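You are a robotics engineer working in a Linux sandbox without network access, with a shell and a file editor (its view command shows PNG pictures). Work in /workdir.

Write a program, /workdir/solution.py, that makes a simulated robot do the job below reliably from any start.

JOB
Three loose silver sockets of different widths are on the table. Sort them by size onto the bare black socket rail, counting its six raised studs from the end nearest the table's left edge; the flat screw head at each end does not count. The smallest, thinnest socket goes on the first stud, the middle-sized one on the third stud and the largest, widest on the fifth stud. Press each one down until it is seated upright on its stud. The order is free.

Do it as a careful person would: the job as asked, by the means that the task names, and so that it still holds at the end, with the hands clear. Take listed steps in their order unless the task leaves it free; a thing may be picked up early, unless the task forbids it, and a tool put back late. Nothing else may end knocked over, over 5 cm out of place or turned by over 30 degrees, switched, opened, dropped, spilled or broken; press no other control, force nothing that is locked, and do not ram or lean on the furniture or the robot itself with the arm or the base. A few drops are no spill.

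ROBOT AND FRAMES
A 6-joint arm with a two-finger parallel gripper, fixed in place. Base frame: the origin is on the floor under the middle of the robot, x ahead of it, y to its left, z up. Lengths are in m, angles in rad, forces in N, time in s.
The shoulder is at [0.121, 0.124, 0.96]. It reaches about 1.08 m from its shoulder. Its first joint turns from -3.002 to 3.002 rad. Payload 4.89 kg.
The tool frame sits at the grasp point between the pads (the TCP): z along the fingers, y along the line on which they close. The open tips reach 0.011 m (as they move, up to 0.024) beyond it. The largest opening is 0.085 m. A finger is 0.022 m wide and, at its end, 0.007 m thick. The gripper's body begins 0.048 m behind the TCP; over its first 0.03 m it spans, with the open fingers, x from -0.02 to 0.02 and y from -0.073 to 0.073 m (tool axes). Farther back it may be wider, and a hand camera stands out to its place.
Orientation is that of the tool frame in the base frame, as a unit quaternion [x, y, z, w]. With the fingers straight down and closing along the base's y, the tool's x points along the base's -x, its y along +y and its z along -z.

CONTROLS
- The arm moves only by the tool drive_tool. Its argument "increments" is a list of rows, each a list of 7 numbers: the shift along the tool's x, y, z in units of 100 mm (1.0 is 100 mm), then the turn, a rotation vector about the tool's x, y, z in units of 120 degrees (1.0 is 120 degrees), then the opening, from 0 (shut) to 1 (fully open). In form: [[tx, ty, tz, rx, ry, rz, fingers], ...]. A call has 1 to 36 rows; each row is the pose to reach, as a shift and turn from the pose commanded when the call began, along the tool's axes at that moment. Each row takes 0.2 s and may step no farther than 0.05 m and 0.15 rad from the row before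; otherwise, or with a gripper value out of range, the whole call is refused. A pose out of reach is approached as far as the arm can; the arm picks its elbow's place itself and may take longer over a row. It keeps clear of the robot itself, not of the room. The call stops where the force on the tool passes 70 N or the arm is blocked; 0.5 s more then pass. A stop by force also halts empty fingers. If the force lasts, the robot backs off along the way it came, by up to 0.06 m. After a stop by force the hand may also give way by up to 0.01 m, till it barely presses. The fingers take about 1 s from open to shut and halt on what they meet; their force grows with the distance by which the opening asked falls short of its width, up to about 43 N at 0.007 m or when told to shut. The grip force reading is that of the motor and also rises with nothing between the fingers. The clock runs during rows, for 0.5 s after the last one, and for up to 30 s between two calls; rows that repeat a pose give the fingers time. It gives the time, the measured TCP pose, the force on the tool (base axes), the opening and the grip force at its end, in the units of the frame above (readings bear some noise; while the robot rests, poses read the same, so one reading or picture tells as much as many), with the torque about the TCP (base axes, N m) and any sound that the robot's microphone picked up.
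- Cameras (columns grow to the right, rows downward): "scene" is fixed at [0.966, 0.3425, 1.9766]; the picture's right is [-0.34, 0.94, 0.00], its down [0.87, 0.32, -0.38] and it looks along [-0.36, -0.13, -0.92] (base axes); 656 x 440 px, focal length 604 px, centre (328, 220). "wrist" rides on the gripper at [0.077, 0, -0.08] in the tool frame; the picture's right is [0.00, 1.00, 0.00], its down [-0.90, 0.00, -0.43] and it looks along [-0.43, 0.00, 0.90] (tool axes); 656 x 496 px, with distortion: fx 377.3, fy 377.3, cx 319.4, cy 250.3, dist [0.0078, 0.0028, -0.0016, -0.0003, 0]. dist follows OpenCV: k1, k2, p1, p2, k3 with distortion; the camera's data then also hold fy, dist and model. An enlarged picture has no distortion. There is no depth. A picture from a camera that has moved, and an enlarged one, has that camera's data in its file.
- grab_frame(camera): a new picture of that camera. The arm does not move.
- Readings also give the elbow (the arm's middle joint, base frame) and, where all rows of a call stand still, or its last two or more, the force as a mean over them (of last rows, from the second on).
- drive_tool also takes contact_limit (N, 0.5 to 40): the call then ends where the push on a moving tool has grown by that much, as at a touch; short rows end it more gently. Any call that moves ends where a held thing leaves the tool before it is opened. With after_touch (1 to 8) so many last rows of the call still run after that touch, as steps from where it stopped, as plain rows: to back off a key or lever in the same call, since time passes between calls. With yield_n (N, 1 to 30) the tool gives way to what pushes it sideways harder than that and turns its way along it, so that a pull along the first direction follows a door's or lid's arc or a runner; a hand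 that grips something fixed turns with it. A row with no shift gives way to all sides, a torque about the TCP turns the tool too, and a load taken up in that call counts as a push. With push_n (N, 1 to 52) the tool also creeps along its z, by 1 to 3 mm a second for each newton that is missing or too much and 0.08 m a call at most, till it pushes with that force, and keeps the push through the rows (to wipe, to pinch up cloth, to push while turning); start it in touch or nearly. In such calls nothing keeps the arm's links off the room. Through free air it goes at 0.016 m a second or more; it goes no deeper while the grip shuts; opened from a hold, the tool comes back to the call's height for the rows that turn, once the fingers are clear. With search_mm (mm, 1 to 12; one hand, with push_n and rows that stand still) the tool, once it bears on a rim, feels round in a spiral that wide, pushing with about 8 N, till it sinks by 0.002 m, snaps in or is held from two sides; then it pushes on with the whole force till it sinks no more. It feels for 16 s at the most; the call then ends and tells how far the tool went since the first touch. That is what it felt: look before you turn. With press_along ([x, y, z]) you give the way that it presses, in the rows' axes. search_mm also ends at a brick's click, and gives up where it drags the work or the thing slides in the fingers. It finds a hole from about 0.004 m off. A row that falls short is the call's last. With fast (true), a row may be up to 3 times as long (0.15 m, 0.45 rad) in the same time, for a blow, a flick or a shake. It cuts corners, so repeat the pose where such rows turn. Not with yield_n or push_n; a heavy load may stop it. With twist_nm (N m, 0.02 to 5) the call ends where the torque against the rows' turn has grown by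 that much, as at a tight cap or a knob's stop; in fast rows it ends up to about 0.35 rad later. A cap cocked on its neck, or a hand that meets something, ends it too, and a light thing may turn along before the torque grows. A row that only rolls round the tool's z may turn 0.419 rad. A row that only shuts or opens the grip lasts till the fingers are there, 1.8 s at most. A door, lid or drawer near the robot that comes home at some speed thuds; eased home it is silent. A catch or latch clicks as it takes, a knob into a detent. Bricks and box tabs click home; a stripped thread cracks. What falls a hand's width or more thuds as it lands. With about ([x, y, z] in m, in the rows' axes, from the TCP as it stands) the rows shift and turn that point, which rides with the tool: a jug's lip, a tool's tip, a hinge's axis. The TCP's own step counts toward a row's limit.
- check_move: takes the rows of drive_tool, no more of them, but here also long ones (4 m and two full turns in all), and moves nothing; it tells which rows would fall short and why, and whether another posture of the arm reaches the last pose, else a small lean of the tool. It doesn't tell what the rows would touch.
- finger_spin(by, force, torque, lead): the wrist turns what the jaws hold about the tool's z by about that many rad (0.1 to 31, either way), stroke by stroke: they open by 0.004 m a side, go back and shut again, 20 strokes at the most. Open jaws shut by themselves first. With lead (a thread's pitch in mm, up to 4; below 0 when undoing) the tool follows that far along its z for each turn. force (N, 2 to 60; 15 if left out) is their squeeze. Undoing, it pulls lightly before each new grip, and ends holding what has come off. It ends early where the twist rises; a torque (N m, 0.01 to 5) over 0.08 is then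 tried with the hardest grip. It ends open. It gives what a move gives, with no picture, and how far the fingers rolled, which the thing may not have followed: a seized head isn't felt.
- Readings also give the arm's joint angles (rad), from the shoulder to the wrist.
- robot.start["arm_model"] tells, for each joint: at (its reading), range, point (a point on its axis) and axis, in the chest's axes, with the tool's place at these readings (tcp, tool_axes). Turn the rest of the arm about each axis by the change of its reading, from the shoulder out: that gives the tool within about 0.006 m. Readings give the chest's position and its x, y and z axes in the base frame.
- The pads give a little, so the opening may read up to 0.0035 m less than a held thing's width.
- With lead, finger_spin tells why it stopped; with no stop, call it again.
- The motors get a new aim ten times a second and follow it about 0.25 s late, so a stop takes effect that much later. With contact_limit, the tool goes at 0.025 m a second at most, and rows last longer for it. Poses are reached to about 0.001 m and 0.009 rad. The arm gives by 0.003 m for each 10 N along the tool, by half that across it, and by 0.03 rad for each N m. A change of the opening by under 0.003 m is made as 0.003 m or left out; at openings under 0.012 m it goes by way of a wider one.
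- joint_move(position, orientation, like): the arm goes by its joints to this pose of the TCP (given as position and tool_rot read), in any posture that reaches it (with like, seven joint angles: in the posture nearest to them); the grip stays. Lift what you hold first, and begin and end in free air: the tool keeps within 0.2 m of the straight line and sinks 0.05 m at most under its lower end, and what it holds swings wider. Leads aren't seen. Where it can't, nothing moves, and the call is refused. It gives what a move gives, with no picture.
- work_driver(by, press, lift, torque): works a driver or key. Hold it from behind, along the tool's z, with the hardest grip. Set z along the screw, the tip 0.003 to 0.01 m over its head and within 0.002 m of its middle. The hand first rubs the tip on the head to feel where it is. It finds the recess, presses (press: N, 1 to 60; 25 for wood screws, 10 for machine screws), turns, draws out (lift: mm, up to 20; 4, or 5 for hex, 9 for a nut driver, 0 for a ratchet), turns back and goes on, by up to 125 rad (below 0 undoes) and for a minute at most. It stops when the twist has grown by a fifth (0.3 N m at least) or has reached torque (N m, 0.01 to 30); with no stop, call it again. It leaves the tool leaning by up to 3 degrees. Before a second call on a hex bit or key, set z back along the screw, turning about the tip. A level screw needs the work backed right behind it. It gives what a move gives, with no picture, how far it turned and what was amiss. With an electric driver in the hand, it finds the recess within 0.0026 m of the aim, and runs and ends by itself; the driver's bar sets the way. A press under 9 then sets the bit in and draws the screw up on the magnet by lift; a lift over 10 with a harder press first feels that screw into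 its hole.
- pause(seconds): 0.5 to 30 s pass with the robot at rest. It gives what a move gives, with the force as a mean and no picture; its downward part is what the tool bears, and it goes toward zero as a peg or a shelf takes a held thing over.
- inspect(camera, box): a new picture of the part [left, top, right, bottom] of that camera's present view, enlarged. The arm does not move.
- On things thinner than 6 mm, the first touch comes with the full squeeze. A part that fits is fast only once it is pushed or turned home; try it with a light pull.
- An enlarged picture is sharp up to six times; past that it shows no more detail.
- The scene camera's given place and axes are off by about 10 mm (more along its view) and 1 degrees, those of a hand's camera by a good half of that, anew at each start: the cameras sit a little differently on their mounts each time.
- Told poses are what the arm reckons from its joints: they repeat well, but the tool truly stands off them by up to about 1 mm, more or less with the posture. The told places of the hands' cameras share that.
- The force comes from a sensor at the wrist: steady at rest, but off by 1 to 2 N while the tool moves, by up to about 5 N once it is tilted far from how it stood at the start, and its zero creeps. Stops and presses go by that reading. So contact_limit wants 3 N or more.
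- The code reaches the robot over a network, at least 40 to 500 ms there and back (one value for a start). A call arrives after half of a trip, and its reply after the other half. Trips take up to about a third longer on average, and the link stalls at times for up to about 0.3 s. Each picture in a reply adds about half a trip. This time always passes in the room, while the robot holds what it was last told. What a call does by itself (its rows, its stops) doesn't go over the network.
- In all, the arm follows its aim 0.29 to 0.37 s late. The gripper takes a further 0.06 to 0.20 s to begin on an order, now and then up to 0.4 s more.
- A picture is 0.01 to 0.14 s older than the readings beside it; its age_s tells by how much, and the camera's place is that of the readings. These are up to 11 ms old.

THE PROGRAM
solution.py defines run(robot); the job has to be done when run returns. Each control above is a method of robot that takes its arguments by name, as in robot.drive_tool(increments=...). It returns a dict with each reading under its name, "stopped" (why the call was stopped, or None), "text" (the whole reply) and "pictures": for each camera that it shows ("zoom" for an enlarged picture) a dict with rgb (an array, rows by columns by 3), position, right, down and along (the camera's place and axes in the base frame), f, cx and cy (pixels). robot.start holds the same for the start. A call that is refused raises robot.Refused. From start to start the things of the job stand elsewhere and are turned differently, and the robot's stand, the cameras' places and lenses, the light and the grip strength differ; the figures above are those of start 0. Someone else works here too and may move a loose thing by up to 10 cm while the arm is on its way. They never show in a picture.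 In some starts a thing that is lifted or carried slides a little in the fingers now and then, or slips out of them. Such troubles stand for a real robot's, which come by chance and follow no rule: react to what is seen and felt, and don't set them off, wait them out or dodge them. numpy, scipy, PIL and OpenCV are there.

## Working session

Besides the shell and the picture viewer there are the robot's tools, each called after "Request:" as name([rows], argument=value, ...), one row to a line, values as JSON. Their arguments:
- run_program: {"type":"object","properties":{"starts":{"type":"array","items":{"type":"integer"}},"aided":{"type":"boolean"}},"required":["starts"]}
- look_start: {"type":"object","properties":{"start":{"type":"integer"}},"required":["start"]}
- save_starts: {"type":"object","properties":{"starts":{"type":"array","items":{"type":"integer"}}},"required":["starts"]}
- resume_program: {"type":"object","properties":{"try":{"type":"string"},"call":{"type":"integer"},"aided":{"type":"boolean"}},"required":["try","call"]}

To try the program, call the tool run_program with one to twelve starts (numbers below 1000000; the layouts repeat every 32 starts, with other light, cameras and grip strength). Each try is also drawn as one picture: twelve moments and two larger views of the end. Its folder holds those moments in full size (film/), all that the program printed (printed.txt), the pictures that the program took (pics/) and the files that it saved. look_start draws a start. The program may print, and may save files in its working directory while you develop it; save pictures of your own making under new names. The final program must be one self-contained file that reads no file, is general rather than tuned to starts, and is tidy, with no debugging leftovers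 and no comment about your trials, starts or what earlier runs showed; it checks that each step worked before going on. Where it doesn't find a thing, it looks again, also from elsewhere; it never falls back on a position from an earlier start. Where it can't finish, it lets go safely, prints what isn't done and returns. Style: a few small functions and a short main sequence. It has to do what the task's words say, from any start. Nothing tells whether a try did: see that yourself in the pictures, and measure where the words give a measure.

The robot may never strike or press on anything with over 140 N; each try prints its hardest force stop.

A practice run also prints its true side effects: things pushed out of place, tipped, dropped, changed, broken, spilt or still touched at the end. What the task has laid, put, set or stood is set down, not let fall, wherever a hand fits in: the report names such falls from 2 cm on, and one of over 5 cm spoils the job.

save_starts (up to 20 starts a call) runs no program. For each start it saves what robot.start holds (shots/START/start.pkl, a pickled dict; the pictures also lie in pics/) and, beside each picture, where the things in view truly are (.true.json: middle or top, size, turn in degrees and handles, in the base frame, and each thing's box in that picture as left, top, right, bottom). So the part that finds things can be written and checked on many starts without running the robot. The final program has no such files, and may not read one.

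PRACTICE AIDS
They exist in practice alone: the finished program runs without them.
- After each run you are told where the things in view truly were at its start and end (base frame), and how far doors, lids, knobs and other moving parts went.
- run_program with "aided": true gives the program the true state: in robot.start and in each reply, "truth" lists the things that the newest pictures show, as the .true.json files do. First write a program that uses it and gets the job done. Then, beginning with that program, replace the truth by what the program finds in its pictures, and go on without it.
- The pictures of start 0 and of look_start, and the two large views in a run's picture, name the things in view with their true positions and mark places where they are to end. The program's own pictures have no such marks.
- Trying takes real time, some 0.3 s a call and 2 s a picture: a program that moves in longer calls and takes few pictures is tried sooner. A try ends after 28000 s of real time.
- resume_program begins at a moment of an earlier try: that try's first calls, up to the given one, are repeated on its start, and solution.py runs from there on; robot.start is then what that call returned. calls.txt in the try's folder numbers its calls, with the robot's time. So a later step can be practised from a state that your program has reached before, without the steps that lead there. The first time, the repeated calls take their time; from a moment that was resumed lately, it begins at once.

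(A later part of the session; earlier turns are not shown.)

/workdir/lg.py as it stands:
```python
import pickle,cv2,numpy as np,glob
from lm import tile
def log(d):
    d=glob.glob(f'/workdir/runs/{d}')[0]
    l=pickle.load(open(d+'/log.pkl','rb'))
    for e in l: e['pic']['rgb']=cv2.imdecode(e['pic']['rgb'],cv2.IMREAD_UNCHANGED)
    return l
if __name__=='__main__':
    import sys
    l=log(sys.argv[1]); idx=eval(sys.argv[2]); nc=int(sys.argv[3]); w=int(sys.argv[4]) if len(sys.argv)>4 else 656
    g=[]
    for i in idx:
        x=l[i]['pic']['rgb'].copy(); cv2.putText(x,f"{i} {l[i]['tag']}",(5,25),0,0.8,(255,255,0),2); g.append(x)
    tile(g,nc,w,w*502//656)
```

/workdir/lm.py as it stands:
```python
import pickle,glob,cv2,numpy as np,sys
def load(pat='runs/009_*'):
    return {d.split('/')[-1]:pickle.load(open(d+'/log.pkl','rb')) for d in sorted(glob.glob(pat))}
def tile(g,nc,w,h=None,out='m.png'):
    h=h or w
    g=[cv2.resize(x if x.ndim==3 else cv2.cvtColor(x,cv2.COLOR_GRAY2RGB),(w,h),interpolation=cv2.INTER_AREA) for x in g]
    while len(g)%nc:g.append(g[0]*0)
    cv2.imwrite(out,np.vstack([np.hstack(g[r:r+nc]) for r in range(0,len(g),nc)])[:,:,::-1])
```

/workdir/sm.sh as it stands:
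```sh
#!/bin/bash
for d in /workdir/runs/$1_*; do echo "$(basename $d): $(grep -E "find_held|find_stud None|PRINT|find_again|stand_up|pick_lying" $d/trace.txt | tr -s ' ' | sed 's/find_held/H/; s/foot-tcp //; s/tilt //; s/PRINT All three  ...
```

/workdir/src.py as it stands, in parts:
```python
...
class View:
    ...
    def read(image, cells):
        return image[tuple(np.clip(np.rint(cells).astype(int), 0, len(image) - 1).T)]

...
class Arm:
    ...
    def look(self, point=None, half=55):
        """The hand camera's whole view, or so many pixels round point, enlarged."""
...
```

Request:
run_program(starts=[9,20,16,17,18,19,21,22,23,24], aided=true)

```text
start 9: the program ran to its end; ended at 181 s after 116 calls; force stops 0; side effects: none; picture: runs/013_start9/film.png
truly, at the start (base frame, m): socket middle [0.179, 0.611, 0.732], turned -104.0 degrees; socket stud middle [0.282, 0.862, 0.728], turned 0.0 degrees; socket middle [0.093, 0.766, 0.732], turned -36.0 degrees; socket stud middle [0.348, 0.862, 0.728], turned 0.0 degrees; socket middle [0.268, 0.641, 0.732], turned 94.0 degrees; socket stud middle [0.414, 0.862, 0.728], turned 0.0 degrees; spanner middle [0.12, 0.825, 0.723], turned 3.0 degrees
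truly, at the end (base frame, m): socket middle [0.282, 0.862, 0.742], turned -89.0 degrees; socket stud middle [0.282, 0.862, 0.728], turned 0.0 degrees; socket middle [0.348, 0.862, 0.742], turned 5.0 degrees; socket stud middle [0.348, 0.862, 0.728], turned 0.0 degrees; socket middle [0.414, 0.862, 0.742], turned 90.0 degrees; socket stud middle [0.414, 0.862, 0.728], turned 0.0 degrees; bolt middle [0.405, 0.925, 0.729], turned 35.0 degrees; bolt middle [0.33, 0.925, 0.729], turned 10.0 degrees; air valve lever middle [0.303, 0.98, 0.927], turned to 0.0 degrees (shut 0.0, open 90.0); nut middle [0.49, 0.855, 0.724], turned 0.0 degrees; nut middle [0.518, 0.861, 0.724], turned 25.0 degrees; nut middle [0.546, 0.867, 0.724], turned 50.0 degrees; air line plug middle [0.505, 0.966, 0.726], turned 0.0 degrees; spanner middle [0.13, 0.88, 0.724], turned 8.0 degrees; hex key middle [0.57, 0.98, 0.722], turned -50.0 degrees; spanner middle [0.12, 0.825, 0.723], turned 3.0 degrees
truly, parts that move: air valve lever turns from 0 (shut) to 90 (open) degrees: 0 at the start, 0 to 0 on the way, 0 at the end
All three sockets are seated.

start 20: the program ran to its end; ended at 181 s after 113 calls; force stops 0; side effects: none; picture: runs/013_start20/film.png
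truly, at the start (base frame, m): socket middle [0.278, 0.642, 0.732], turned 149.0 degrees; socket stud middle [0.282, 0.862, 0.728], turned 0.0 degrees; socket middle [0.14, 0.719, 0.732], turned 164.0 degrees; socket stud middle [0.348, 0.862, 0.728], turned 0.0 degrees; socket middle [0.344, 0.696, 0.732], turned 146.0 degrees; socket stud middle [0.414, 0.862, 0.728], turned 0.0 degrees
truly, at the end (base frame, m): socket middle [0.282, 0.862, 0.742], turned 180.0 degrees; socket stud middle [0.282, 0.862, 0.728], turned 0.0 degrees; socket middle [0.348, 0.862, 0.742], turned 180.0 degrees; socket stud middle [0.348, 0.862, 0.728], turned 0.0 degrees; socket middle [0.414, 0.862, 0.742], turned 180.0 degrees; socket stud middle [0.414, 0.862, 0.728], turned 0.0 degrees; bolt middle [0.351, 0.915, 0.729], turned 10.0 degrees; bolt middle [0.426, 0.915, 0.729], turned 35.0 degrees; nut middle [0.511, 0.845, 0.724], turned 0.0 degrees; nut middle [0.539, 0.851, 0.724], turned 25.0 degrees; air line plug middle [0.505, 0.966, 0.726], turned 0.0 degrees; nut middle [0.567, 0.857, 0.724], turned 50.0 degrees; spanner middle [0.13, 0.88, 0.724], turned 8.0 degrees; hex key middle [0.57, 0.98, 0.722], turned -50.0 degrees; spanner middle [0.12, 0.825, 0.723], turned 3.0 degrees; drain cock middle [0.12, 0.981, 0.741], turned to 0.0 degrees (shut 0.0, open 90.0)
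truly, parts that move: drain cock turns from 0 (shut) to 90 (open) degrees: 0 at the start, 0 to 0 on the way, 0 at the end
All three sockets are seated.

start 16: the program ran to its end; ended at 149 s after 109 calls; force stops 0; side effects: none; picture: runs/013_start16/film.png
truly, at the start (base frame, m): socket middle [0.423, 0.341, 0.732], turned 65.0 degrees; socket stud middle [0.703, 0.445, 0.728], turned -45.0 degrees; socket middle [0.38, 0.407, 0.732], turned -70.0 degrees; socket stud middle [0.75, 0.399, 0.728], turned -45.0 degrees; socket middle [0.61, 0.383, 0.732], turned 165.0 degrees; socket stud middle [0.796, 0.352, 0.728], turned -45.0 degrees; spanner middle [0.562, 0.534, 0.723], turned -42.0 degrees; nut middle [0.863, 0.262, 0.724], turned -45.0 degrees; air valve lever middle [0.801, 0.514, 0.927], turned to 0.0 degrees (shut 0.0, open 90.0); bolt middle [0.799, 0.424, 0.729], turned -35.0 degrees; bolt middle [0.852, 0.371, 0.729], turned -10.0 degrees; nut middle [0.887, 0.246, 0.724], turned -20.0 degrees; spanner middle [0.608, 0.566, 0.724], turned -37.0 degrees
truly, at the end (base frame, m): socket middle [0.703, 0.445, 0.742], turned 47.0 degrees; socket stud middle [0.703, 0.445, 0.728], turned -45.0 degrees; socket middle [0.75, 0.399, 0.742], turned -45.0 degrees; socket stud middle [0.75, 0.399, 0.728], turned -45.0 degrees; socket middle [0.796, 0.352, 0.742], turned 135.0 degrees; socket stud middle [0.796, 0.352, 0.728], turned -45.0 degrees; bolt middle [0.799, 0.424, 0.729], turned -35.0 degrees; bolt middle [0.852, 0.371, 0.729], turned -10.0 degrees; air valve lever middle [0.801, 0.514, 0.927], turned to 0.0 degrees (shut 0.0, open 90.0); nut middle [0.863, 0.262, 0.724], turned -45.0 degrees; nut middle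 [0.887, 0.246, 0.724], turned -20.0 degrees; hex key middle [0.99, 0.325, 0.722], turned -95.0 degrees; pressure knob middle [0.776, 0.606, 0.962], turned to 135.0 degrees (shut 0.0, open 270.0); spanner middle [0.608, 0.566, 0.724], turned -37.0 degrees; spanner middle [0.562, 0.534, 0.723], turned -42.0 degrees; drain cock middle [0.672, 0.644, 0.741], turned to 0.0 degrees (shut 0.0, open 90.0)
truly, parts that move: air valve lever turns from 0 (shut) to 90 (open) degrees: 0 at the start, 0 to 0 on the way, 0 at the end; pressure knob turns from 0 (shut) to 270 (open) degrees: 135 at the start, 135 to 135 on the way, 135 at the end; compressor switch turns from 0 (shut) to 90 (open) degrees: 0 at the start, 0 to 0 on the way, 0 at the end; safety valve ring slides from 0 (shut) to 8 (open) mm: -0 at the start, -0 to -0 on the way, -0 at the end; drain cock turns from 0 (shut) to 90 (open) degrees: 0 at the start, 0 to 0 on the way, 0 at the end
All three sockets are seated.

start 17: the program ran to its end; ended at 182 s after 113 calls; force stops 0; side effects: none; picture: runs/013_start17/film.png
truly, at the start (base frame, m): socket middle [0.195, 0.519, 0.732], turned -138.0 degrees; socket stud middle [0.282, 0.812, 0.728], turned 0.0 degrees; socket middle [0.07, 0.565, 0.732], turned 65.0 degrees; socket stud middle [0.348, 0.812, 0.728], turned 0.0 degrees; socket middle [0.3, 0.593, 0.732], turned -151.0 degrees; socket stud middle [0.414, 0.812, 0.728], turned 0.0 degrees; spanner middle [0.12, 0.775, 0.723], turned 3.0 degrees; spanner middle [0.13, 0.83, 0.724], turned 8.0 degrees; drain cock middle [0.12, 0.931, 0.741], turned to 0.0 degrees (shut 0.0, open 90.0); air valve lever middle [0.303, 0.93, 0.927], turned to 0.0 degrees (shut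 0.0, open 90.0); bolt middle [0.378, 0.865, 0.729], turned 10.0 degrees
truly, at the end (base frame, m): socket middle [0.282, 0.812, 0.742], turned -180.0 degrees; socket stud middle [0.282, 0.812, 0.728], turned 0.0 degrees; socket middle [0.348, 0.812, 0.742], turned 90.0 degrees; socket stud middle [0.348, 0.812, 0.728], turned 0.0 degrees; socket middle [0.414, 0.812, 0.742], turned 180.0 degrees; socket stud middle [0.414, 0.812, 0.728], turned 0.0 degrees; bolt middle [0.378, 0.865, 0.729], turned 10.0 degrees; air valve lever middle [0.303, 0.93, 0.927], turned to 0.0 degrees (shut 0.0, open 90.0); bolt middle [0.453, 0.865, 0.729], turned 35.0 degrees; nut middle [0.538, 0.795, 0.724], turned 0.0 degrees; air line plug middle [0.505, 0.916, 0.726], turned 0.0 degrees; nut middle [0.566, 0.801, 0.724], turned 25.0 degrees; spanner middle [0.13, 0.83, 0.724], turned 8.0 degrees; nut middle [0.594, 0.807, 0.724], turned 50.0 degrees; spanner middle [0.12, 0.775, 0.723], turned 3.0 degrees; hex key middle [0.57, 0.93, 0.722], turned -50.0 degrees
truly, parts that move: drain cock turns from 0 (shut) to 90 (open) degrees: 0 at the start, 0 to 0 on the way, 0 at the end; air valve lever turns from 0 (shut) to 90 (open) degrees: 0 at the start, 0 to 0 on the way, 0 at the end
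All three sockets are seated.

start 18: the program ran to its end; ended at 157 s after 109 calls; force stops 0; side effects: none; picture: runs/013_start18/film.png
truly, at the start (base frame, m): socket middle [0.316, 0.543, 0.732], turned 118.0 degrees; socket stud middle [0.282, 0.812, 0.728], turned 0.0 degrees; socket middle [0.165, 0.673, 0.732], turned 154.0 degrees; socket stud middle [0.348, 0.812, 0.728], turned 0.0 degrees; socket middle [0.346, 0.616, 0.732], turned 48.0 degrees; socket stud middle [0.414, 0.812, 0.728], turned 0.0 degrees; spanner middle [0.12, 0.775, 0.723], turned 3.0 degrees; compressor switch middle [0.062, 0.933, 0.908], turned to 0.0 degrees (shut 0.0, open 90.0); spanner middle [0.13, 0.83, 0.724], turned 8.0 degrees
truly, at the end (base frame, m): socket middle [0.282, 0.812, 0.742], turned 88.0 degrees; socket stud middle [0.282, 0.812, 0.728], turned 0.0 degrees; socket middle [0.348, 0.812, 0.742], turned 180.0 degrees; socket stud middle [0.348, 0.812, 0.728], turned 0.0 degrees; socket middle [0.414, 0.812, 0.742], turned 90.0 degrees; socket stud middle [0.414, 0.812, 0.728], turned 0.0 degrees; bolt middle [0.373, 0.865, 0.729], turned 10.0 degrees; bolt middle [0.448, 0.865, 0.729], turned 35.0 degrees; air valve lever middle [0.303, 0.93, 0.927], turned to 0.0 degrees (shut 0.0, open 90.0); nut middle [0.533, 0.795, 0.724], turned 0.0 degrees; nut middle [0.561, 0.801, 0.724], turned 25.0 degrees; pressure knob middle [0.22, 0.977, 0.962], turned to 135.0 degrees (shut 0.0, open 270.0); spanner middle [0.13, 0.83, 0.724], turned 8.0 degrees; hex key middle [0.57, 0.93, 0.722], turned -50.0 degrees; spanner middle [0.12, 0.775, 0.723], turned 3.0 degrees; drain cock middle [0.12, 0.931, 0.741], turned to 0.0 degrees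 (shut 0.0, open 90.0)
truly, parts that move: compressor switch turns from 0 (shut) to 90 (open) degrees: 0 at the start, 0 to 0 on the way, 0 at the end; air valve lever turns from 0 (shut) to 90 (open) degrees: 0 at the start, 0 to 0 on the way, 0 at the end; pressure knob turns from 0 (shut) to 270 (open) degrees: 135 at the start, 135 to 135 on the way, 135 at the end; drain cock turns from 0 (shut) to 90 (open) degrees: 0 at the start, 0 to 0 on the way, 0 at the end; safety valve ring slides from 0 (shut) to 8 (open) mm: -0 at the start, -0 to -0 on the way, -0 at the end
All three sockets are seated.

start 19: the program ran to its end; ended at 145 s after 111 calls; force stops 0; side effects: none; picture: runs/013_start19/film.png
truly, at the start (base frame, m): socket middle [0.114, 0.629, 0.732], turned 159.0 degrees; socket stud middle [0.232, 0.812, 0.728], turned 0.0 degrees; socket middle [0.06, 0.689, 0.732], turned -86.0 degrees; socket stud middle [0.298, 0.812, 0.728], turned 0.0 degrees; socket middle [0.285, 0.709, 0.732], turned 130.0 degrees; socket stud middle [0.364, 0.812, 0.728], turned 0.0 degrees
truly, at the end (base frame, m): socket middle [0.232, 0.812, 0.742], turned -179.0 degrees; socket stud middle [0.232, 0.812, 0.728], turned 0.0 degrees; socket middle [0.298, 0.812, 0.742], turned -90.0 degrees; socket stud middle [0.298, 0.812, 0.728], turned 0.0 degrees; socket middle [0.364, 0.812, 0.742], turned 89.0 degrees; socket stud middle [0.364, 0.812, 0.728], turned 0.0 degrees; bolt middle [0.355, 0.865, 0.729], turned 35.0 degrees; bolt middle [0.28, 0.865, 0.729], turned 10.0 degrees; air valve lever middle [0.253, 0.93, 0.927], turned to 0.0 degrees (shut 0.0, open 90.0); nut middle [0.44, 0.795, 0.724], turned 0.0 degrees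; nut middle [0.468, 0.801, 0.724], turned 25.0 degrees; nut middle [0.496, 0.807, 0.724], turned 50.0 degrees; spanner middle [0.08, 0.83, 0.724], turned 8.0 degrees; spanner middle [0.07, 0.775, 0.723], turned 3.0 degrees; hex key middle [0.52, 0.93, 0.722], turned -50.0 degrees; drain cock middle [0.07, 0.931, 0.741], turned to 0.0 degrees (shut 0.0, open 90.0)
truly, parts that move: air valve lever turns from 0 (shut) to 90 (open) degrees: 0 at the start, 0 to 0 on the way, 0 at the end; drain cock turns from 0 (shut) to 90 (open) degrees: 0 at the start, 0 to 0 on the way, 0 at the end
All three sockets are seated.

start 21: the program ran to its end; ended at 179 s after 104 calls; force stops 0; side effects: none; picture: runs/013_start21/film.png
truly, at the start (base frame, m): socket middle [0.474, 0.419, 0.732], turned -161.0 degrees; socket stud middle [0.738, 0.41, 0.728], turned -45.0 degrees; socket middle [0.465, 0.525, 0.732], turned -101.0 degrees; socket stud middle [0.785, 0.364, 0.728], turned -45.0 degrees; socket middle [0.684, 0.391, 0.732], turned 84.0 degrees; socket stud middle [0.831, 0.317, 0.728], turned -45.0 degrees; spanner middle [0.597, 0.499, 0.723], turned -42.0 degrees; nut middle [0.88, 0.258, 0.724], turned -45.0 degrees; air valve lever middle [0.836, 0.479, 0.927], turned to 0.0 degrees (shut 0.0, open 90.0); nut middle [0.904, 0.243, 0.724], turned -20.0 degrees
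truly, at the end (base frame, m): socket middle [0.738, 0.41, 0.742], turned -135.0 degrees; socket stud middle [0.738, 0.41, 0.728], turned -45.0 degrees; socket middle [0.785, 0.364, 0.742], turned -136.0 degrees; socket stud middle [0.785, 0.364, 0.728], turned -45.0 degrees; socket middle [0.831, 0.317, 0.742], turned 41.0 degrees; socket stud middle [0.831, 0.317, 0.728], turned -45.0 degrees; bolt middle [0.87, 0.368, 0.729], turned -10.0 degrees; bolt middle [0.817, 0.421, 0.729], turned -35.0 degrees; air valve lever middle [0.836, 0.479, 0.927], turned to 0.0 degrees (shut 0.0, open 90.0); nut middle [0.88, 0.258, 0.724], turned -45.0 degrees; nut middle [0.904, 0.243, 0.724], turned -20.0 degrees; nut middle [0.928, 0.227, 0.724], turned 5.0 degrees; air line plug middle [0.969, 0.326, 0.726], turned -45.0 degrees; pressure knob middle [0.811, 0.571, 0.962], turned to 135.0 degrees (shut 0.0, open 270.0); spanner middle [0.643, 0.531, 0.724], turned -37.0 degrees; hex key middle [1.025, 0.29, 0.722], turned -95.0 degrees
truly, parts that move: air valve lever turns from 0 (shut) to 90 (open) degrees: 0 at the start, 0 to 0 on the way, 0 at the end; pressure knob turns from 0 (shut) to 270 (open) degrees: 135 at the start, 135 to 135 on the way, 135 at the end; compressor switch turns from 0 (shut) to 90 (open) degrees: 0 at the start, 0 to 0 on the way, 0 at the end; safety valve ring slides from 0 (shut) to 8 (open) mm: -0 at the start, -0 to -0 on the way, -0 at the end; drain cock turns from 0 (shut) to 90 (open) degrees: 0 at the start, 0 to 0 on the way, 0 at the end
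All three sockets are seated.

start 22: the program ran to its end; ended at 185 s after 109 calls; force stops 0; side effects: none; picture: runs/013_start22/film.png
truly, at the start (base frame, m): socket middle [0.161, 0.571, 0.732], turned 127.0 degrees; socket stud middle [0.232, 0.762, 0.728], turned 0.0 degrees; socket middle [0.045, 0.639, 0.732], turned -81.0 degrees; socket stud middle [0.298, 0.762, 0.728], turned 0.0 degrees; socket middle [0.207, 0.618, 0.732], turned -99.0 degrees; socket stud middle [0.364, 0.762, 0.728], turned 0.0 degrees; spanner middle [0.07, 0.725, 0.723], turned 3.0 degrees; spanner middle [0.08, 0.78, 0.724], turned 8.0 degrees
truly, at the end (base frame, m): socket middle [0.232, 0.762, 0.742], turned 90.0 degrees; socket stud middle [0.232, 0.762, 0.728], turned 0.0 degrees; socket middle [0.298, 0.762, 0.742], turned -90.0 degrees; socket stud middle [0.298, 0.762, 0.728], turned 0.0 degrees; socket middle [0.364, 0.762, 0.742], turned -90.0 degrees; socket stud middle [0.364, 0.762, 0.728], turned 0.0 degrees; bolt middle [0.315, 0.815, 0.729], turned 10.0 degrees; bolt middle [0.39, 0.815, 0.729], turned 35.0 degrees; air valve lever middle [0.253, 0.88, 0.927], turned to 0.0 degrees (shut 0.0, open 90.0); nut middle [0.475, 0.745, 0.724], turned 0.0 degrees; air line plug middle [0.455, 0.866, 0.726], turned 0.0 degrees; nut middle [0.503, 0.751, 0.724], turned 25.0 degrees; pressure knob middle [0.17, 0.927, 0.962], turned to 135.0 degrees (shut 0.0, open 270.0); hex key middle [0.52, 0.88, 0.722], turned -50.0 degrees; spanner middle [0.08, 0.78, 0.724], turned 8.0 degrees; spanner middle [0.07, 0.725, 0.723], turned 3.0 degrees
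truly, parts that move: air valve lever turns from 0 (shut) to 90 (open) degrees: 0 at the start, 0 to 0 on the way, 0 at the end; pressure knob turns from 0 (shut) to 270 (open) degrees: 135 at the start, 135 to 135 on the way, 135 at the end; drain cock turns from 0 (shut) to 90 (open) degrees: 0 at the start, 0 to 0 on the way, 0 at the end
All three sockets are seated.

start 23: the program ran to its end; ended at 190 s after 108 calls; force stops 0; side effects: none; picture: runs/013_start23/film.png
truly, at the start (base frame, m): socket middle [0.514, 0.402, 0.732], turned 128.0 degrees; socket stud middle [0.774, 0.445, 0.728], turned -45.0 degrees; socket middle [0.528, 0.582, 0.732], turned -43.0 degrees; socket stud middle [0.82, 0.399, 0.728], turned -45.0 degrees; socket middle [0.65, 0.373, 0.732], turned -99.0 degrees; socket stud middle [0.867, 0.352, 0.728], turned -45.0 degrees
truly, at the end (base frame, m): socket middle [0.774, 0.445, 0.742], turned 135.0 degrees; socket stud middle [0.774, 0.445, 0.728], turned -45.0 degrees; socket middle [0.82, 0.399, 0.742], turned -45.0 degrees; socket stud middle [0.82, 0.399, 0.728], turned -45.0 degrees; socket middle [0.867, 0.352, 0.742], turned -136.0 degrees; socket stud middle [0.867, 0.352, 0.728], turned -45.0 degrees; bolt middle [0.91, 0.408, 0.729], turned -10.0 degrees; bolt middle [0.857, 0.461, 0.729], turned -35.0 degrees; air valve lever middle [0.872, 0.514, 0.927], turned to 0.0 degrees (shut 0.0, open 90.0); nut middle [0.921, 0.298, 0.724], turned -45.0 degrees; nut middle [0.945, 0.283, 0.724], turned -20.0 degrees; nut middle [0.969, 0.267, 0.724], turned 5.0 degrees; air line plug middle [1.005, 0.361, 0.726], turned -45.0 degrees; hex key middle [1.061, 0.325, 0.722], turned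 -95.0 degrees; spanner middle [0.679, 0.566, 0.724], turned -37.0 degrees; spanner middle [0.633, 0.534, 0.723], turned -42.0 degrees
truly, parts that move: air valve lever turns from 0 (shut) to 90 (open) degrees: 0 at the start, 0 to 0 on the way, 0 at the end; drain cock turns from 0 (shut) to 90 (open) degrees: 0 at the start, 0 to 0 on the way, 0 at the end
All three sockets are seated.

start 24: the program ran to its end; ended at 154 s after 108 calls; force stops 0; side effects: none; picture: runs/013_start24/film.png
truly, at the start (base frame, m): socket middle [0.518, 0.354, 0.732], turned -130.0 degrees; socket stud middle [0.703, 0.445, 0.728], turned -45.0 degrees; socket middle [0.459, 0.534, 0.732], turned 74.0 degrees; socket stud middle [0.75, 0.399, 0.728], turned -45.0 degrees; socket middle [0.622, 0.354, 0.732], turned -14.0 degrees; socket stud middle [0.796, 0.352, 0.728], turned -45.0 degrees; air valve lever middle [0.801, 0.514, 0.927], turned to 0.0 degrees (shut 0.0, open 90.0); nut middle [0.856, 0.269, 0.724], turned -45.0 degrees; spanner middle [0.562, 0.534, 0.723], turned -42.0 degrees; bolt middle [0.792, 0.431, 0.729], turned -35.0 degrees; nut middle [0.88, 0.253, 0.724], turned -20.0 degrees
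truly, at the end (base frame, m): socket middle [0.703, 0.445, 0.742], turned -135.0 degrees; socket stud middle [0.703, 0.445, 0.728], turned -45.0 degrees; socket middle [0.75, 0.399, 0.742], turned 45.0 degrees; socket stud middle [0.75, 0.399, 0.728], turned -45.0 degrees; socket middle [0.796, 0.352, 0.742], turned -44.0 degrees; socket stud middle [0.796, 0.352, 0.728], turned -45.0 degrees; bolt middle [0.792, 0.431, 0.729], turned -35.0 degrees; bolt middle [0.845, 0.378, 0.729], turned -10.0 degrees; air valve lever middle [0.801, 0.514, 0.927], turned to 0.0 degrees (shut 0.0, open 90.0); nut middle [0.856, 0.269, 0.724], turned -45.0 degrees; nut middle [0.88, 0.253, 0.724], turned -20.0 degrees; air line plug middle [0.934, 0.361, 0.726], turned -45.0 degrees; nut middle [0.904, 0.238, 0.724], turned 5.0 degrees; pressure knob middle [0.776, 0.606, 0.962], turned to 135.0 degrees (shut 0.0, open 270.0); spanner middle [0.608, 0.566, 0.724], turned -37.0 degrees; spanner middle [0.562, 0.534, 0.723], turned -42.0 degrees
truly, parts that move: air valve lever turns from 0 (shut) to 90 (open) degrees: 0 at the start, 0 to 0 on the way, 0 at the end; pressure knob turns from 0 (shut) to 270 (open) degrees: 135 at the start, 135 to 135 on the way, 135 at the end; compressor switch turns from 0 (shut) to 90 (open) degrees: 0 at the start, 0 to 0 on the way, 0 at the end; safety valve ring slides from 0 (shut) to 8 (open) mm: -0 at the start, -0 to -0 on the way, -0 at the end; drain cock turns from 0 (shut) to 90 (open) degrees: 0 at the start, 0 to 0 on the way, 0 at the end
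All three sockets are seated.
```

```bash
cd /workdir && cp src.py src_v1.py && ./sm.sh 013 && awk '/^press \[4\]/{f=1} f' runs/013_start9/trace.txt | head -16 | cut -c1-120; python3 - <<'EOF'
import glob,re
T=[];F=[]
for f in glob.glob('/workdir/runs/01[13]*/trace.txt'):
    tag=None
    for line in open(f):
        if line[0]!=' ': tag=line.split()[0]
        m=re.search(r'find_mouth ([\d.]+) \[.*?\] ([\d.]+)',line)
        if m: (T if float(m[1])>0.6 else F).append((float(m[1]),tag,m[2]))
for tag in ('find_sockets','pick','line_up','press','check'):
    print(tag,sorted(x[0] for x in T if x[1]==tag)[:8],sorted(x[0] for x in F if x[1]==tag)[-8:])
EOF
```

```text
013_start16:  H 0.59 [0.7, -0.9, 34.2] [-0.0, 0.1]; H 0.66 [0.7, -0.8, 36.4] [0.1, -0.0]; H 0.66 [-1.0, -0.9, 34.2] [0.3, -0.3];OK; snaps: 25 35 15 
013_start17:  H 0.62 [1.2, 1.2, 35.7] [0.7, 0.1]; H 0.65 [-0.6, 1.4, 34.5] [0.2, 0.3]; H 0.66 [0.4, 1.4, 34.6] [0.1, -0.1];OK; snaps: 35 25 35 
013_start18:  H 0.55 [0.4, 1.0, 34.2] [0.1, 0.2]; H 0.70 [-0.1, 0.8, 34.4] [-0.1, 0.6]; H 0.67 [-0.9, 1.2, 34.8] [-0.2, 0.0];OK; snaps: 35 35 25 
013_start19:  H 0.64 [1.0, -0.9, 34.0] [0.2, -0.2]; H 0.73 [0.5, -0.7, 34.4] [-0.1, -0.7]; H 0.68 [-0.0, -0.9, 34.2] [-0.3, 0.0];OK; snaps: 25 35 25 
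013_start20:  H 0.62 [1.5, -1.1, 34.3] [0.0, -0.4]; H 0.68 [1.7, -1.1, 34.6] [0.1, -1.0]; H 0.68 [2.7, -1.3, 34.4] [-4.4, -0.3];OK; snaps: 35 15 25 
013_start21:  H 0.56 [0.5, -0.1, 34.9] [0.0, -0.1]; H 0.64 [-0.1, 0.0, 34.6] [-0.2, 0.2]; H 0.62 [-0.1, -0.1, 34.4] [0.0, 0.7];OK; snaps: 15 15 35 
013_start22:  H 0.61 [-0.8, 0.9, 35.4] [-0.1, -0.0]; H 0.71 [0.2, 0.7, 34.8] [0.2, 0.5]; H 0.70 [0.0, 0.7, 34.9] [-0.0, 0.7];OK; snaps: 25 35 25 
013_start23:  H 0.59 [0.5, -1.0, 34.6] [-0.1, 0.3]; H 0.65 [0.9, -0.7, 34.5] [-0.3, 0.2]; H 0.67 [-0.4, -0.7, 34.5] [-0.2, -0.1];OK; snaps: 25 25 35 
013_start24:  H 0.61 [-0.3, -0.2, 34.9] [0.1, 0.1]; H 0.71 [-0.0, -0.1, 34.4] [0.0, -0.4]; H 0.65 [0.2, -0.6, 34.1] [0.1, -0.3];OK; snaps: 25 35 25 
013_start9:  H 0.59 [0.4, 1.2, 33.9] [0.3, 0.0]; H 0.64 [-0.8, 0.9, 34.4] [0.2, 0.3]; H 0.68 [2.0, 1.2, 34.2] [-4.6, 0.1];OK; snaps: 25 35 35 
press [4]
     #97 153.3 [0.4137, 0.8613, 0.7905] [0.3, -0.8, -0.3] 0.0331   
     #100 155.3 [0.4131, 0.8603, 0.7907] [-0.2, -0.7, -0.6] 0.0331   
     #101 look 25 [(0.014, [0.282, 0.862, 0.742], -89.0, 0), (0.017, [0.348, 0.862, 0.742], 5.0, 0), (0.019, [0.414, 0.8
   find_mouth 0.83 [0.413, 0.8623, 0.755] 14.3 turn 30 off [-0.2, 0.6]
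     #102 158.1 [0.4132, 0.8603, 0.7908] [-0.2, -0.1, -0.8] 0.0   
     #103 159.2 [0.4132, 0.8603, 0.7908] [0.0, 0.0, -0.9] 0.0   
     #104 160.7 [0.4122, 0.8596, 0.7833] [0.1, -1.5, -0.8] 0.0   
     #105 161.8 [0.4121, 0.8596, 0.7833] [0.4, -1.4, -0.9] 0.0   
     #106 163.8 [0.4118, 0.859, 0.7789] [1.0, -0.9, 0.5] 0.0 {'contact_limit': 5}  stopped in row 5: the force on the to
     #107 166.2 [0.4122, 0.8595, 0.7785] [-0.5, -3.4, 15.7] 0.0 {'push_n': 15}  
     #108 168.5 [0.4124, 0.8599, 0.7781] [-1.7, -5.6, 24.4] 0.0 {'push_n': 25}  
     #109 171.1 [0.4118, 0.8595, 0.7773] [-2.6, -6.1, 34.3] 0.0 {'push_n': 35} snap 
     #110 173.3 [0.4112, 0.8595, 0.7998] [0.3, -0.5, -0.8] 0.0   
check []
     #111 174.8 [0.4118, 0.8584, 0.811] [0.3, -0.3, -1.3] 0.0   
find_sockets [0.61, 0.65, 0.67, 0.68, 0.68, 0.68, 0.69, 0.69] [0.45, 0.45, 0.46, 0.46, 0.46, 0.55, 0.57, 0.59]
pick [0.61, 0.62, 0.62, 0.63, 0.64, 0.64, 0.64, 0.66] [0.39, 0.53, 0.55, 0.58, 0.6]
line_up [0.62, 0.64, 0.64, 0.64, 0.64, 0.64, 0.65, 0.65] [0.57, 0.6]
press [0.7, 0.7, 0.72, 0.73, 0.73, 0.74, 0.74, 0.74] [0.12]
check [0.71, 0.72, 0.73, 0.73, 0.75, 0.75, 0.75, 0.77] []
```

```bash
cd /workdir && cat > t_marg.py <<'EOF'
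import glob,re,sys
from lg import *
g=[]
for f in sorted(glob.glob('/workdir/runs/%s*/trace.txt'%sys.argv[1])):
    tag=None;l=None
    for line in open(f):
        if line[0]!=' ': tag=line.split()[0]
        m=re.search(r'look (\d+)',line)
        if m: k=int(m[1])
        m=re.search(r'find_mouth ([\d.]+) \[.*?\] ([\d.]+)',line)
        if m and (0.455<float(m[1])<0.625 or (tag=='pick' and float(m[1])<0.5)):
            l=l or log(f.split('/')[-2]); x=l[k]['pic']['rgb'].copy()
            cv2.putText(x,f"{f.split('/')[-2]} {k} {tag} {m[1]} {m[2]}",(5,30),0,0.9,(255,255,0),2); g.append(x)
tile(g,5,394,301)
EOF
python3 t_marg.py '01[13]'
```

```text
(no output)
```

View /workdir/m.png

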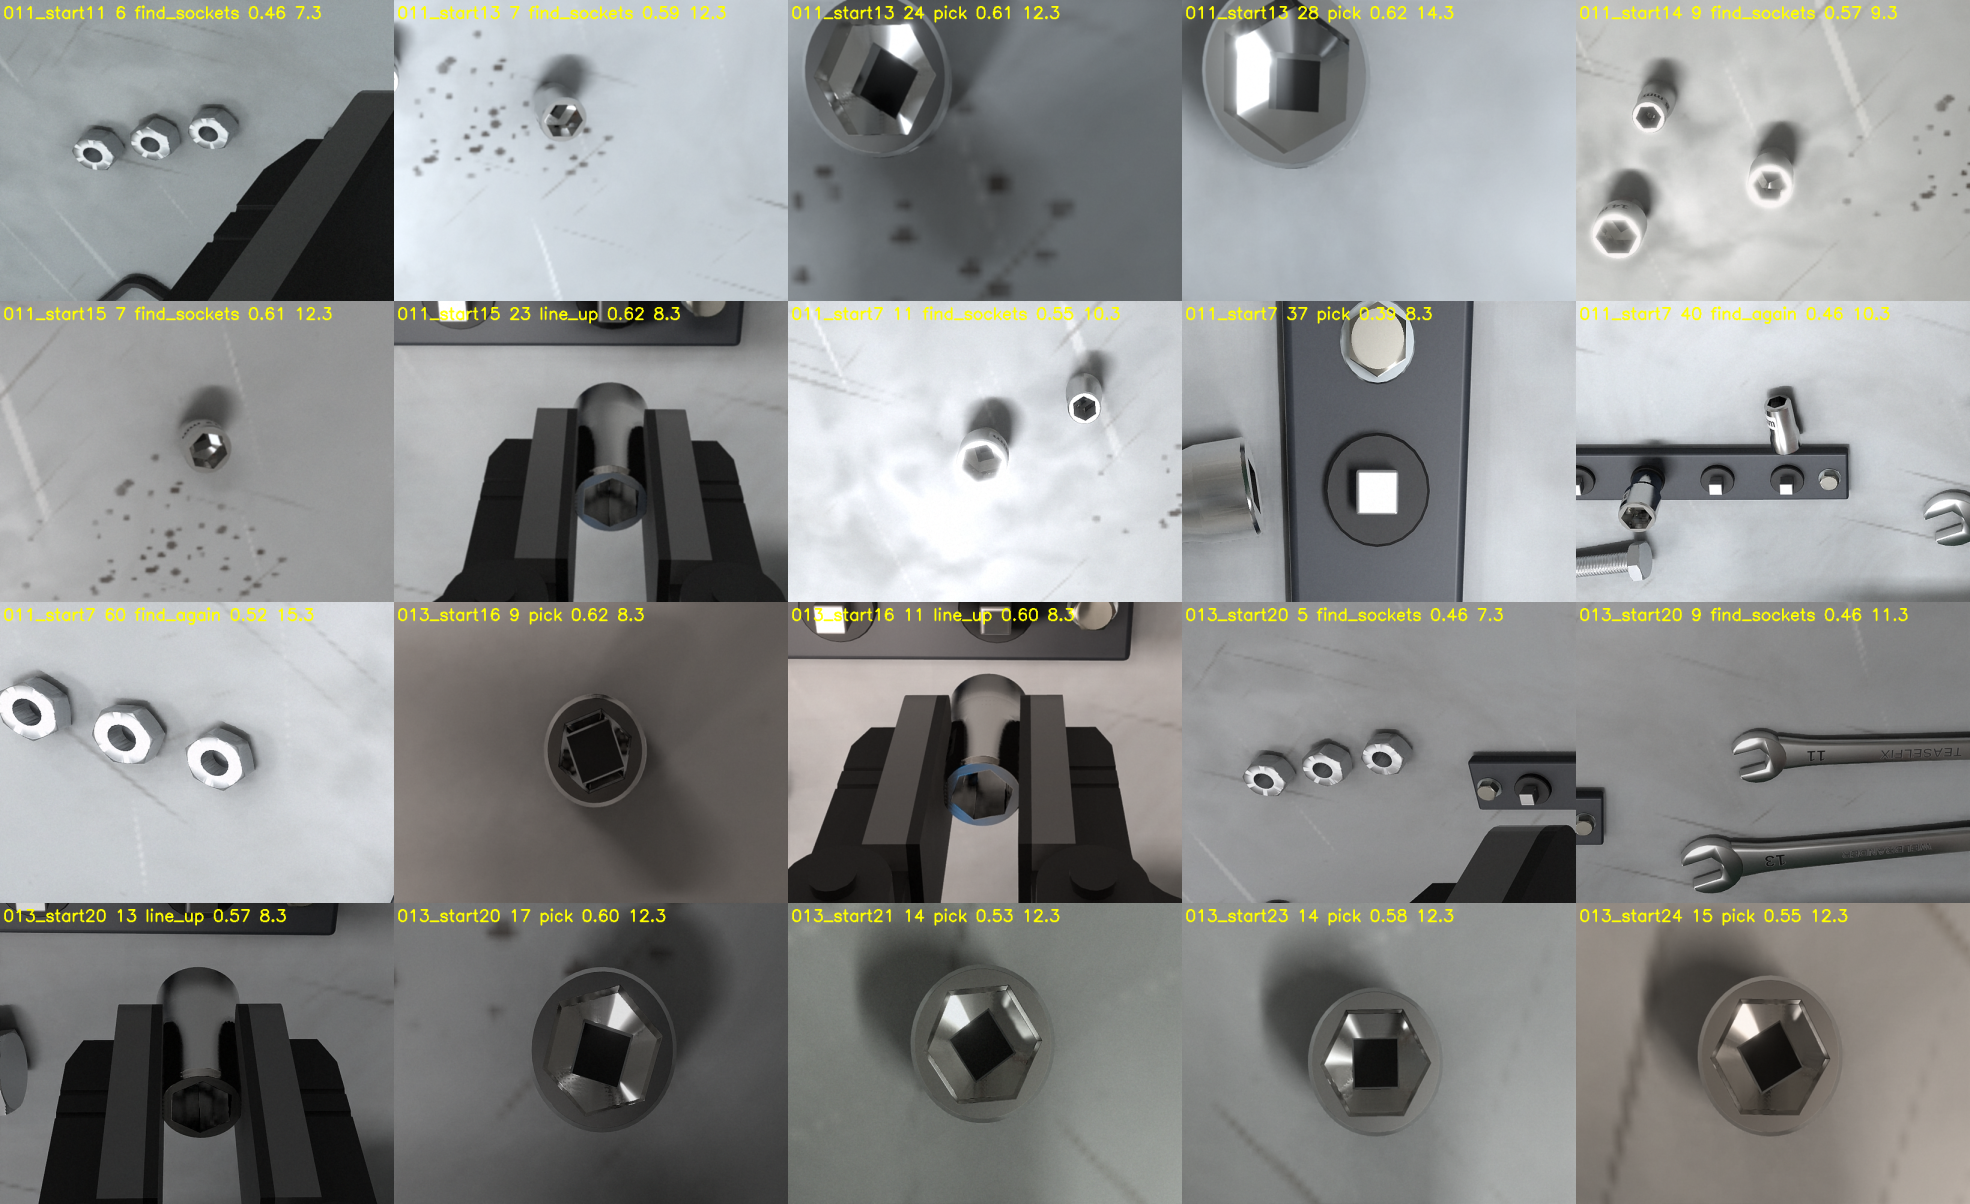

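```bash
cd /workdir && cat > t_moved.py <<'EOF'
import glob,re,sys,json,pickle,numpy as np
H=[];TP=[]
for d in sorted(glob.glob('/workdir/runs/%s*'%sys.argv[1])):
    i=int(d.split('start')[1])%32
    s=[x for x in json.load(open(f'/workdir/shots/{i}/pics/000_scene.true.json'))['things']]
    l=pickle.load(open(d+'/log.pkl','rb')); seen={}
    for k,e in enumerate(l):
        for t in e['truth'] or []:
            key=(t['name'],tuple(t['size']),t['yaw'] if t['name'] in('nut','bolt') else 0)
            if t['name'] in('socket stud',): continue
            c=np.array(t['centre'])
            if t['name']=='socket' and c[2]>0.735: continue
            if key not in seen:
                m=[x for x in s if x['name']==t['name'] and x['size']==t['size'] and (t['name'] not in('nut','bolt') or x['yaw']==t['yaw'])]
                seen[key]=np.array(m[0]['centre']) if m else c
            if np.linalg.norm(c-seen[key])>0.004: print(d[-12:],k,e['tag'],key,seen[key],c); seen[key]=c
    p=[float(x) for x in re.findall(r'find_mouth ([\d.]+).*\n   find_square',open(d+'/trace.txt').read())]; TP+=p
    H+=[float(x) for x in re.findall(r'find_square.*\n.*\n.*look.*\n   find_mouth ([\d.]+)',open(d+'/trace.txt').read())]
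print('top',sorted(TP)[:8],'hover',sorted(H)[:8])
EOF
python3 t_moved.py '01[13]'
```

```text
Traceback (most recent call last):
  File "/workdir/t_moved.py", line 9, in <module>
    key=(t['name'],tuple(t['size']),t['yaw'] if t['name'] in('nut','bolt') else 0)
                         ~^^^^^^^^
KeyError: 'size'
```

```bash
cd /workdir && sed -i "s/for t in e\['truth'\] or \[\]:/for t in [t for t in e['truth'] or [] if 'size' in t]:/; s/x\['size'\]==t/x.get('size')==t/" t_moved.py && python3 t_moved.py '01[13]'
```

```text
/011_start11 17 pick ('washer', (0.024, 0.024, 0.003), 0) [0.55  0.85  0.721] [0.58  0.858 0.721]
/011_start11 19 line_up ('washer', (0.024, 0.024, 0.003), 0) [0.58  0.858 0.721] [0.55  0.85  0.721]
/011_start11 19 line_up ('washer', (0.024, 0.024, 0.003), 0) [0.55  0.85  0.721] [0.58  0.858 0.721]
/011_start11 20 press ('washer', (0.024, 0.024, 0.003), 0) [0.58  0.858 0.721] [0.55  0.85  0.721]
/011_start11 20 press ('washer', (0.024, 0.024, 0.003), 0) [0.55  0.85  0.721] [0.58  0.858 0.721]
/011_start12 17 pick ('washer', (0.024, 0.024, 0.003), 0) [0.6   0.85  0.721] [0.63  0.858 0.721]
/011_start12 18 pick ('washer', (0.024, 0.024, 0.003), 0) [0.63  0.858 0.721] [0.6   0.85  0.721]
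/011_start12 19 line_up ('washer', (0.024, 0.024, 0.003), 0) [0.6   0.85  0.721] [0.63  0.858 0.721]
/011_start12 20 press ('washer', (0.024, 0.024, 0.003), 0) [0.63  0.858 0.721] [0.6   0.85  0.721]
/011_start12 20 press ('washer', (0.024, 0.024, 0.003), 0) [0.6   0.85  0.721] [0.63  0.858 0.721]
/011_start12 21 check ('washer', (0.024, 0.024, 0.003), 0) [0.63  0.858 0.721] [0.6   0.85  0.721]
/011_start13 30 line_up ('washer', (0.024, 0.024, 0.003), 0) [0.55  0.85  0.721] [0.58  0.858 0.721]
/011_start13 31 press ('washer', (0.024, 0.024, 0.003), 0) [0.58  0.858 0.721] [0.55  0.85  0.721]
/011_start13 31 press ('washer', (0.024, 0.024, 0.003), 0) [0.55  0.85  0.721] [0.58  0.858 0.721]
/011_start14 32 line_up ('washer', (0.024, 0.024, 0.003), 0) [0.6   0.75  0.721] [0.63  0.758 0.721]
/011_start14 33 press ('washer', (0.024, 0.024, 0.003), 0) [0.63  0.758 0.721] [0.6   0.75  0.721]
/011_start14 33 press ('washer', (0.024, 0.024, 0.003), 0) [0.6   0.75  0.721] [0.63  0.758 0.721]
/011_start15 31 line_up ('washer', (0.024, 0.024, 0.003), 0) [0.55  0.75  0.721] [0.58  0.758 0.721]
/011_start15 32 press ('washer', (0.024, 0.024, 0.003), 0) [0.58  0.758 0.721] [0.55  0.75  0.721]
/011_start15 32 press ('washer', (0.024, 0.024, 0.003), 0) [0.55  0.75  0.721] [0.58  0.758 0.721]
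s/011_start7 26 press ('socket', (0.014, 0.014, 0.025), 0) [0.189 0.608 0.732] [0.233 0.781 0.727]
s/011_start7 33 line_up ('washer', (0.024, 0.024, 0.003), 0) [0.6   0.8   0.721] [0.63  0.808 0.721]
s/011_start7 34 press ('washer', (0.024, 0.024, 0.003), 0) [0.63  0.808 0.721] [0.6   0.8   0.721]
s/011_start7 34 press ('washer', (0.024, 0.024, 0.003), 0) [0.6   0.8   0.721] [0.63  0.808 0.721]
s/011_start7 53 find_again ('washer', (0.024, 0.024, 0.003), 0) [0.63  0.808 0.721] [0.6   0.8   0.721]
/013_start16 23 line_up ('washer', (0.024, 0.024, 0.003), 0) [0.955 0.177 0.721] [0.981 0.161 0.721]
/013_start16 24 line_up ('washer', (0.024, 0.024, 0.003), 0) [0.981 0.161 0.721] [0.955 0.177 0.721]
/013_start16 24 line_up ('washer', (0.024, 0.024, 0.003), 0) [0.955 0.177 0.721] [0.981 0.161 0.721]
/013_start16 25 line_up ('washer', (0.024, 0.024, 0.003), 0) [0.981 0.161 0.721] [0.955 0.177 0.721]
/013_start16 25 line_up ('washer', (0.024, 0.024, 0.003), 0) [0.955 0.177 0.721] [0.981 0.161 0.721]
/013_start16 26 press ('washer', (0.024, 0.024, 0.003), 0) [0.981 0.161 0.721] [0.955 0.177 0.721]
/013_start16 26 press ('washer', (0.024, 0.024, 0.003), 0) [0.955 0.177 0.721] [0.981 0.161 0.721]
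/013_start17 23 line_up ('washer', (0.024, 0.024, 0.003), 0) [0.65  0.8   0.721] [0.68  0.808 0.721]
/013_start17 24 line_up ('washer', (0.024, 0.024, 0.003), 0) [0.68  0.808 0.721] [0.65  0.8   0.721]
/013_start17 24 line_up ('washer', (0.024, 0.024, 0.003), 0) [0.65  0.8   0.721] [0.68  0.808 0.721]
/013_start17 25 line_up ('washer', (0.024, 0.024, 0.003), 0) [0.68  0.808 0.721] [0.65  0.8   0.721]
/013_start17 25 line_up ('washer', (0.024, 0.024, 0.003), 0) [0.65  0.8   0.721] [0.68  0.808 0.721]
/013_start17 26 press ('washer', (0.024, 0.024, 0.003), 0) [0.68  0.808 0.721] [0.65  0.8   0.721]
/013_start17 26 press ('washer', (0.024, 0.024, 0.003), 0) [0.65  0.8   0.721] [0.68  0.808 0.721]
/013_start19 23 line_up ('washer', (0.024, 0.024, 0.003), 0) [0.6   0.8   0.721] [0.63  0.808 0.721]
/013_start19 24 line_up ('washer', (0.024, 0.024, 0.003), 0) [0.63  0.808 0.721] [0.6   0.8   0.721]
/013_start19 24 line_up ('washer', (0.024, 0.024, 0.003), 0) [0.6   0.8   0.721] [0.63  0.808 0.721]
/013_start19 25 line_up ('washer', (0.024, 0.024, 0.003), 0) [0.63  0.808 0.721] [0.6   0.8   0.721]
/013_start19 25 line_up ('washer', (0.024, 0.024, 0.003), 0) [0.6   0.8   0.721] [0.63  0.808 0.721]
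/013_start19 26 press ('washer', (0.024, 0.024, 0.003), 0) [0.63  0.808 0.721] [0.6   0.8   0.721]
/013_start19 26 press ('washer', (0.024, 0.024, 0.003), 0) [0.6   0.8   0.721] [0.63  0.808 0.721]
/013_start20 25 line_up ('washer', (0.024, 0.024, 0.003), 0) [0.65  0.85  0.721] [0.68  0.858 0.721]
/013_start20 26 line_up ('washer', (0.024, 0.024, 0.003), 0) [0.68  0.858 0.721] [0.65  0.85  0.721]
/013_start20 26 line_up ('washer', (0.024, 0.024, 0.003), 0) [0.65  0.85  0.721] [0.68  0.858 0.721]
/013_start20 27 line_up ('washer', (0.024, 0.024, 0.003), 0) [0.68  0.858 0.721] [0.65  0.85  0.721]
/013_start20 27 line_up ('washer', (0.024, 0.024, 0.003), 0) [0.65  0.85  0.721] [0.68  0.858 0.721]
/013_start20 28 press ('washer', (0.024, 0.024, 0.003), 0) [0.68  0.858 0.721] [0.65  0.85  0.721]
/013_start20 28 press ('washer', (0.024, 0.024, 0.003), 0) [0.65  0.85  0.721] [0.68  0.858 0.721]
/013_start20 29 check ('washer', (0.024, 0.024, 0.003), 0) [0.68  0.858 0.721] [0.65  0.85  0.721]
/013_start21 22 line_up ('washer', (0.024, 0.024, 0.003), 0) [0.99  0.142 0.721] [1.017 0.126 0.721]
/013_start21 23 line_up ('washer', (0.024, 0.024, 0.003), 0) [1.017 0.126 0.721] [0.99  0.142 0.721]
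/013_start21 23 line_up ('washer', (0.024, 0.024, 0.003), 0) [0.99  0.142 0.721] [1.017 0.126 0.721]
/013_start21 24 line_up ('washer', (0.024, 0.024, 0.003), 0) [1.017 0.126 0.721] [0.99  0.142 0.721]
/013_start21 24 line_up ('washer', (0.024, 0.024, 0.003), 0) [0.99  0.142 0.721] [1.017 0.126 0.721]
/013_start21 25 press ('washer', (0.024, 0.024, 0.003), 0) [1.017 0.126 0.721] [0.99  0.142 0.721]
/013_start21 25 press ('washer', (0.024, 0.024, 0.003), 0) [0.99  0.142 0.721] [1.017 0.126 0.721]
/013_start22 23 line_up ('washer', (0.024, 0.024, 0.003), 0) [0.6   0.75  0.721] [0.63  0.758 0.721]
/013_start22 24 line_up ('washer', (0.024, 0.024, 0.003), 0) [0.63  0.758 0.721] [0.6   0.75  0.721]
/013_start22 24 line_up ('washer', (0.024, 0.024, 0.003), 0) [0.6   0.75  0.721] [0.63  0.758 0.721]
/013_start22 25 line_up ('washer', (0.024, 0.024, 0.003), 0) [0.63  0.758 0.721] [0.6   0.75  0.721]
/013_start22 25 line_up ('washer', (0.024, 0.024, 0.003), 0) [0.6   0.75  0.721] [0.63  0.758 0.721]
/013_start22 26 press ('washer', (0.024, 0.024, 0.003), 0) [0.63  0.758 0.721] [0.6   0.75  0.721]
/013_start22 26 press ('washer', (0.024, 0.024, 0.003), 0) [0.6   0.75  0.721] [0.63  0.758 0.721]
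/013_start23 22 line_up ('washer', (0.024, 0.024, 0.003), 0) [1.025 0.177 0.721] [1.052 0.161 0.721]
/013_start23 23 line_up ('washer', (0.024, 0.024, 0.003), 0) [1.052 0.161 0.721] [1.025 0.177 0.721]
/013_start23 23 line_up ('washer', (0.024, 0.024, 0.003), 0) [1.025 0.177 0.721] [1.052 0.161 0.721]
/013_start23 24 line_up ('washer', (0.024, 0.024, 0.003), 0) [1.052 0.161 0.721] [1.025 0.177 0.721]
/013_start23 24 line_up ('washer', (0.024, 0.024, 0.003), 0) [1.025 0.177 0.721] [1.052 0.161 0.721]
/013_start23 25 press ('washer', (0.024, 0.024, 0.003), 0) [1.052 0.161 0.721] [1.025 0.177 0.721]
/013_start23 25 press ('washer', (0.024, 0.024, 0.003), 0) [1.025 0.177 0.721] [1.052 0.161 0.721]
/013_start24 23 line_up ('washer', (0.024, 0.024, 0.003), 0) [0.955 0.177 0.721] [0.981 0.161 0.721]
/013_start24 24 line_up ('washer', (0.024, 0.024, 0.003), 0) [0.981 0.161 0.721] [0.955 0.177 0.721]
/013_start24 24 line_up ('washer', (0.024, 0.024, 0.003), 0) [0.955 0.177 0.721] [0.981 0.161 0.721]
/013_start24 25 line_up ('washer', (0.024, 0.024, 0.003), 0) [0.981 0.161 0.721] [0.955 0.177 0.721]
/013_start24 25 line_up ('washer', (0.024, 0.024, 0.003), 0) [0.955 0.177 0.721] [0.981 0.161 0.721]
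/013_start24 26 press ('washer', (0.024, 0.024, 0.003), 0) [0.981 0.161 0.721] [0.955 0.177 0.721]
/013_start24 26 press ('washer', (0.024, 0.024, 0.003), 0) [0.955 0.177 0.721] [0.981 0.161 0.721]
s/013_start9 22 line_up ('washer', (0.024, 0.024, 0.003), 0) [0.65  0.85  0.721] [0.68  0.858 0.721]
s/013_start9 23 line_up ('washer', (0.024, 0.024, 0.003), 0) [0.68  0.858 0.721] [0.65  0.85  0.721]
s/013_start9 23 line_up ('washer', (0.024, 0.024, 0.003), 0) [0.65  0.85  0.721] [0.68  0.858 0.721]
s/013_start9 24 line_up ('washer', (0.024, 0.024, 0.003), 0) [0.68  0.858 0.721] [0.65  0.85  0.721]
s/013_start9 24 line_up ('washer', (0.024, 0.024, 0.003), 0) [0.65  0.85  0.721] [0.68  0.858 0.721]
s/013_start9 25 press ('washer', (0.024, 0.024, 0.003), 0) [0.68  0.858 0.721] [0.65  0.85  0.721]
s/013_start9 25 press ('washer', (0.024, 0.024, 0.003), 0) [0.65  0.85  0.721] [0.68  0.858 0.721]
top [0.53, 0.55, 0.58, 0.6, 0.61, 0.62, 0.62, 0.63] hover [0.68, 0.69, 0.7, 0.72, 0.73, 0.74, 0.75, 0.76]
```

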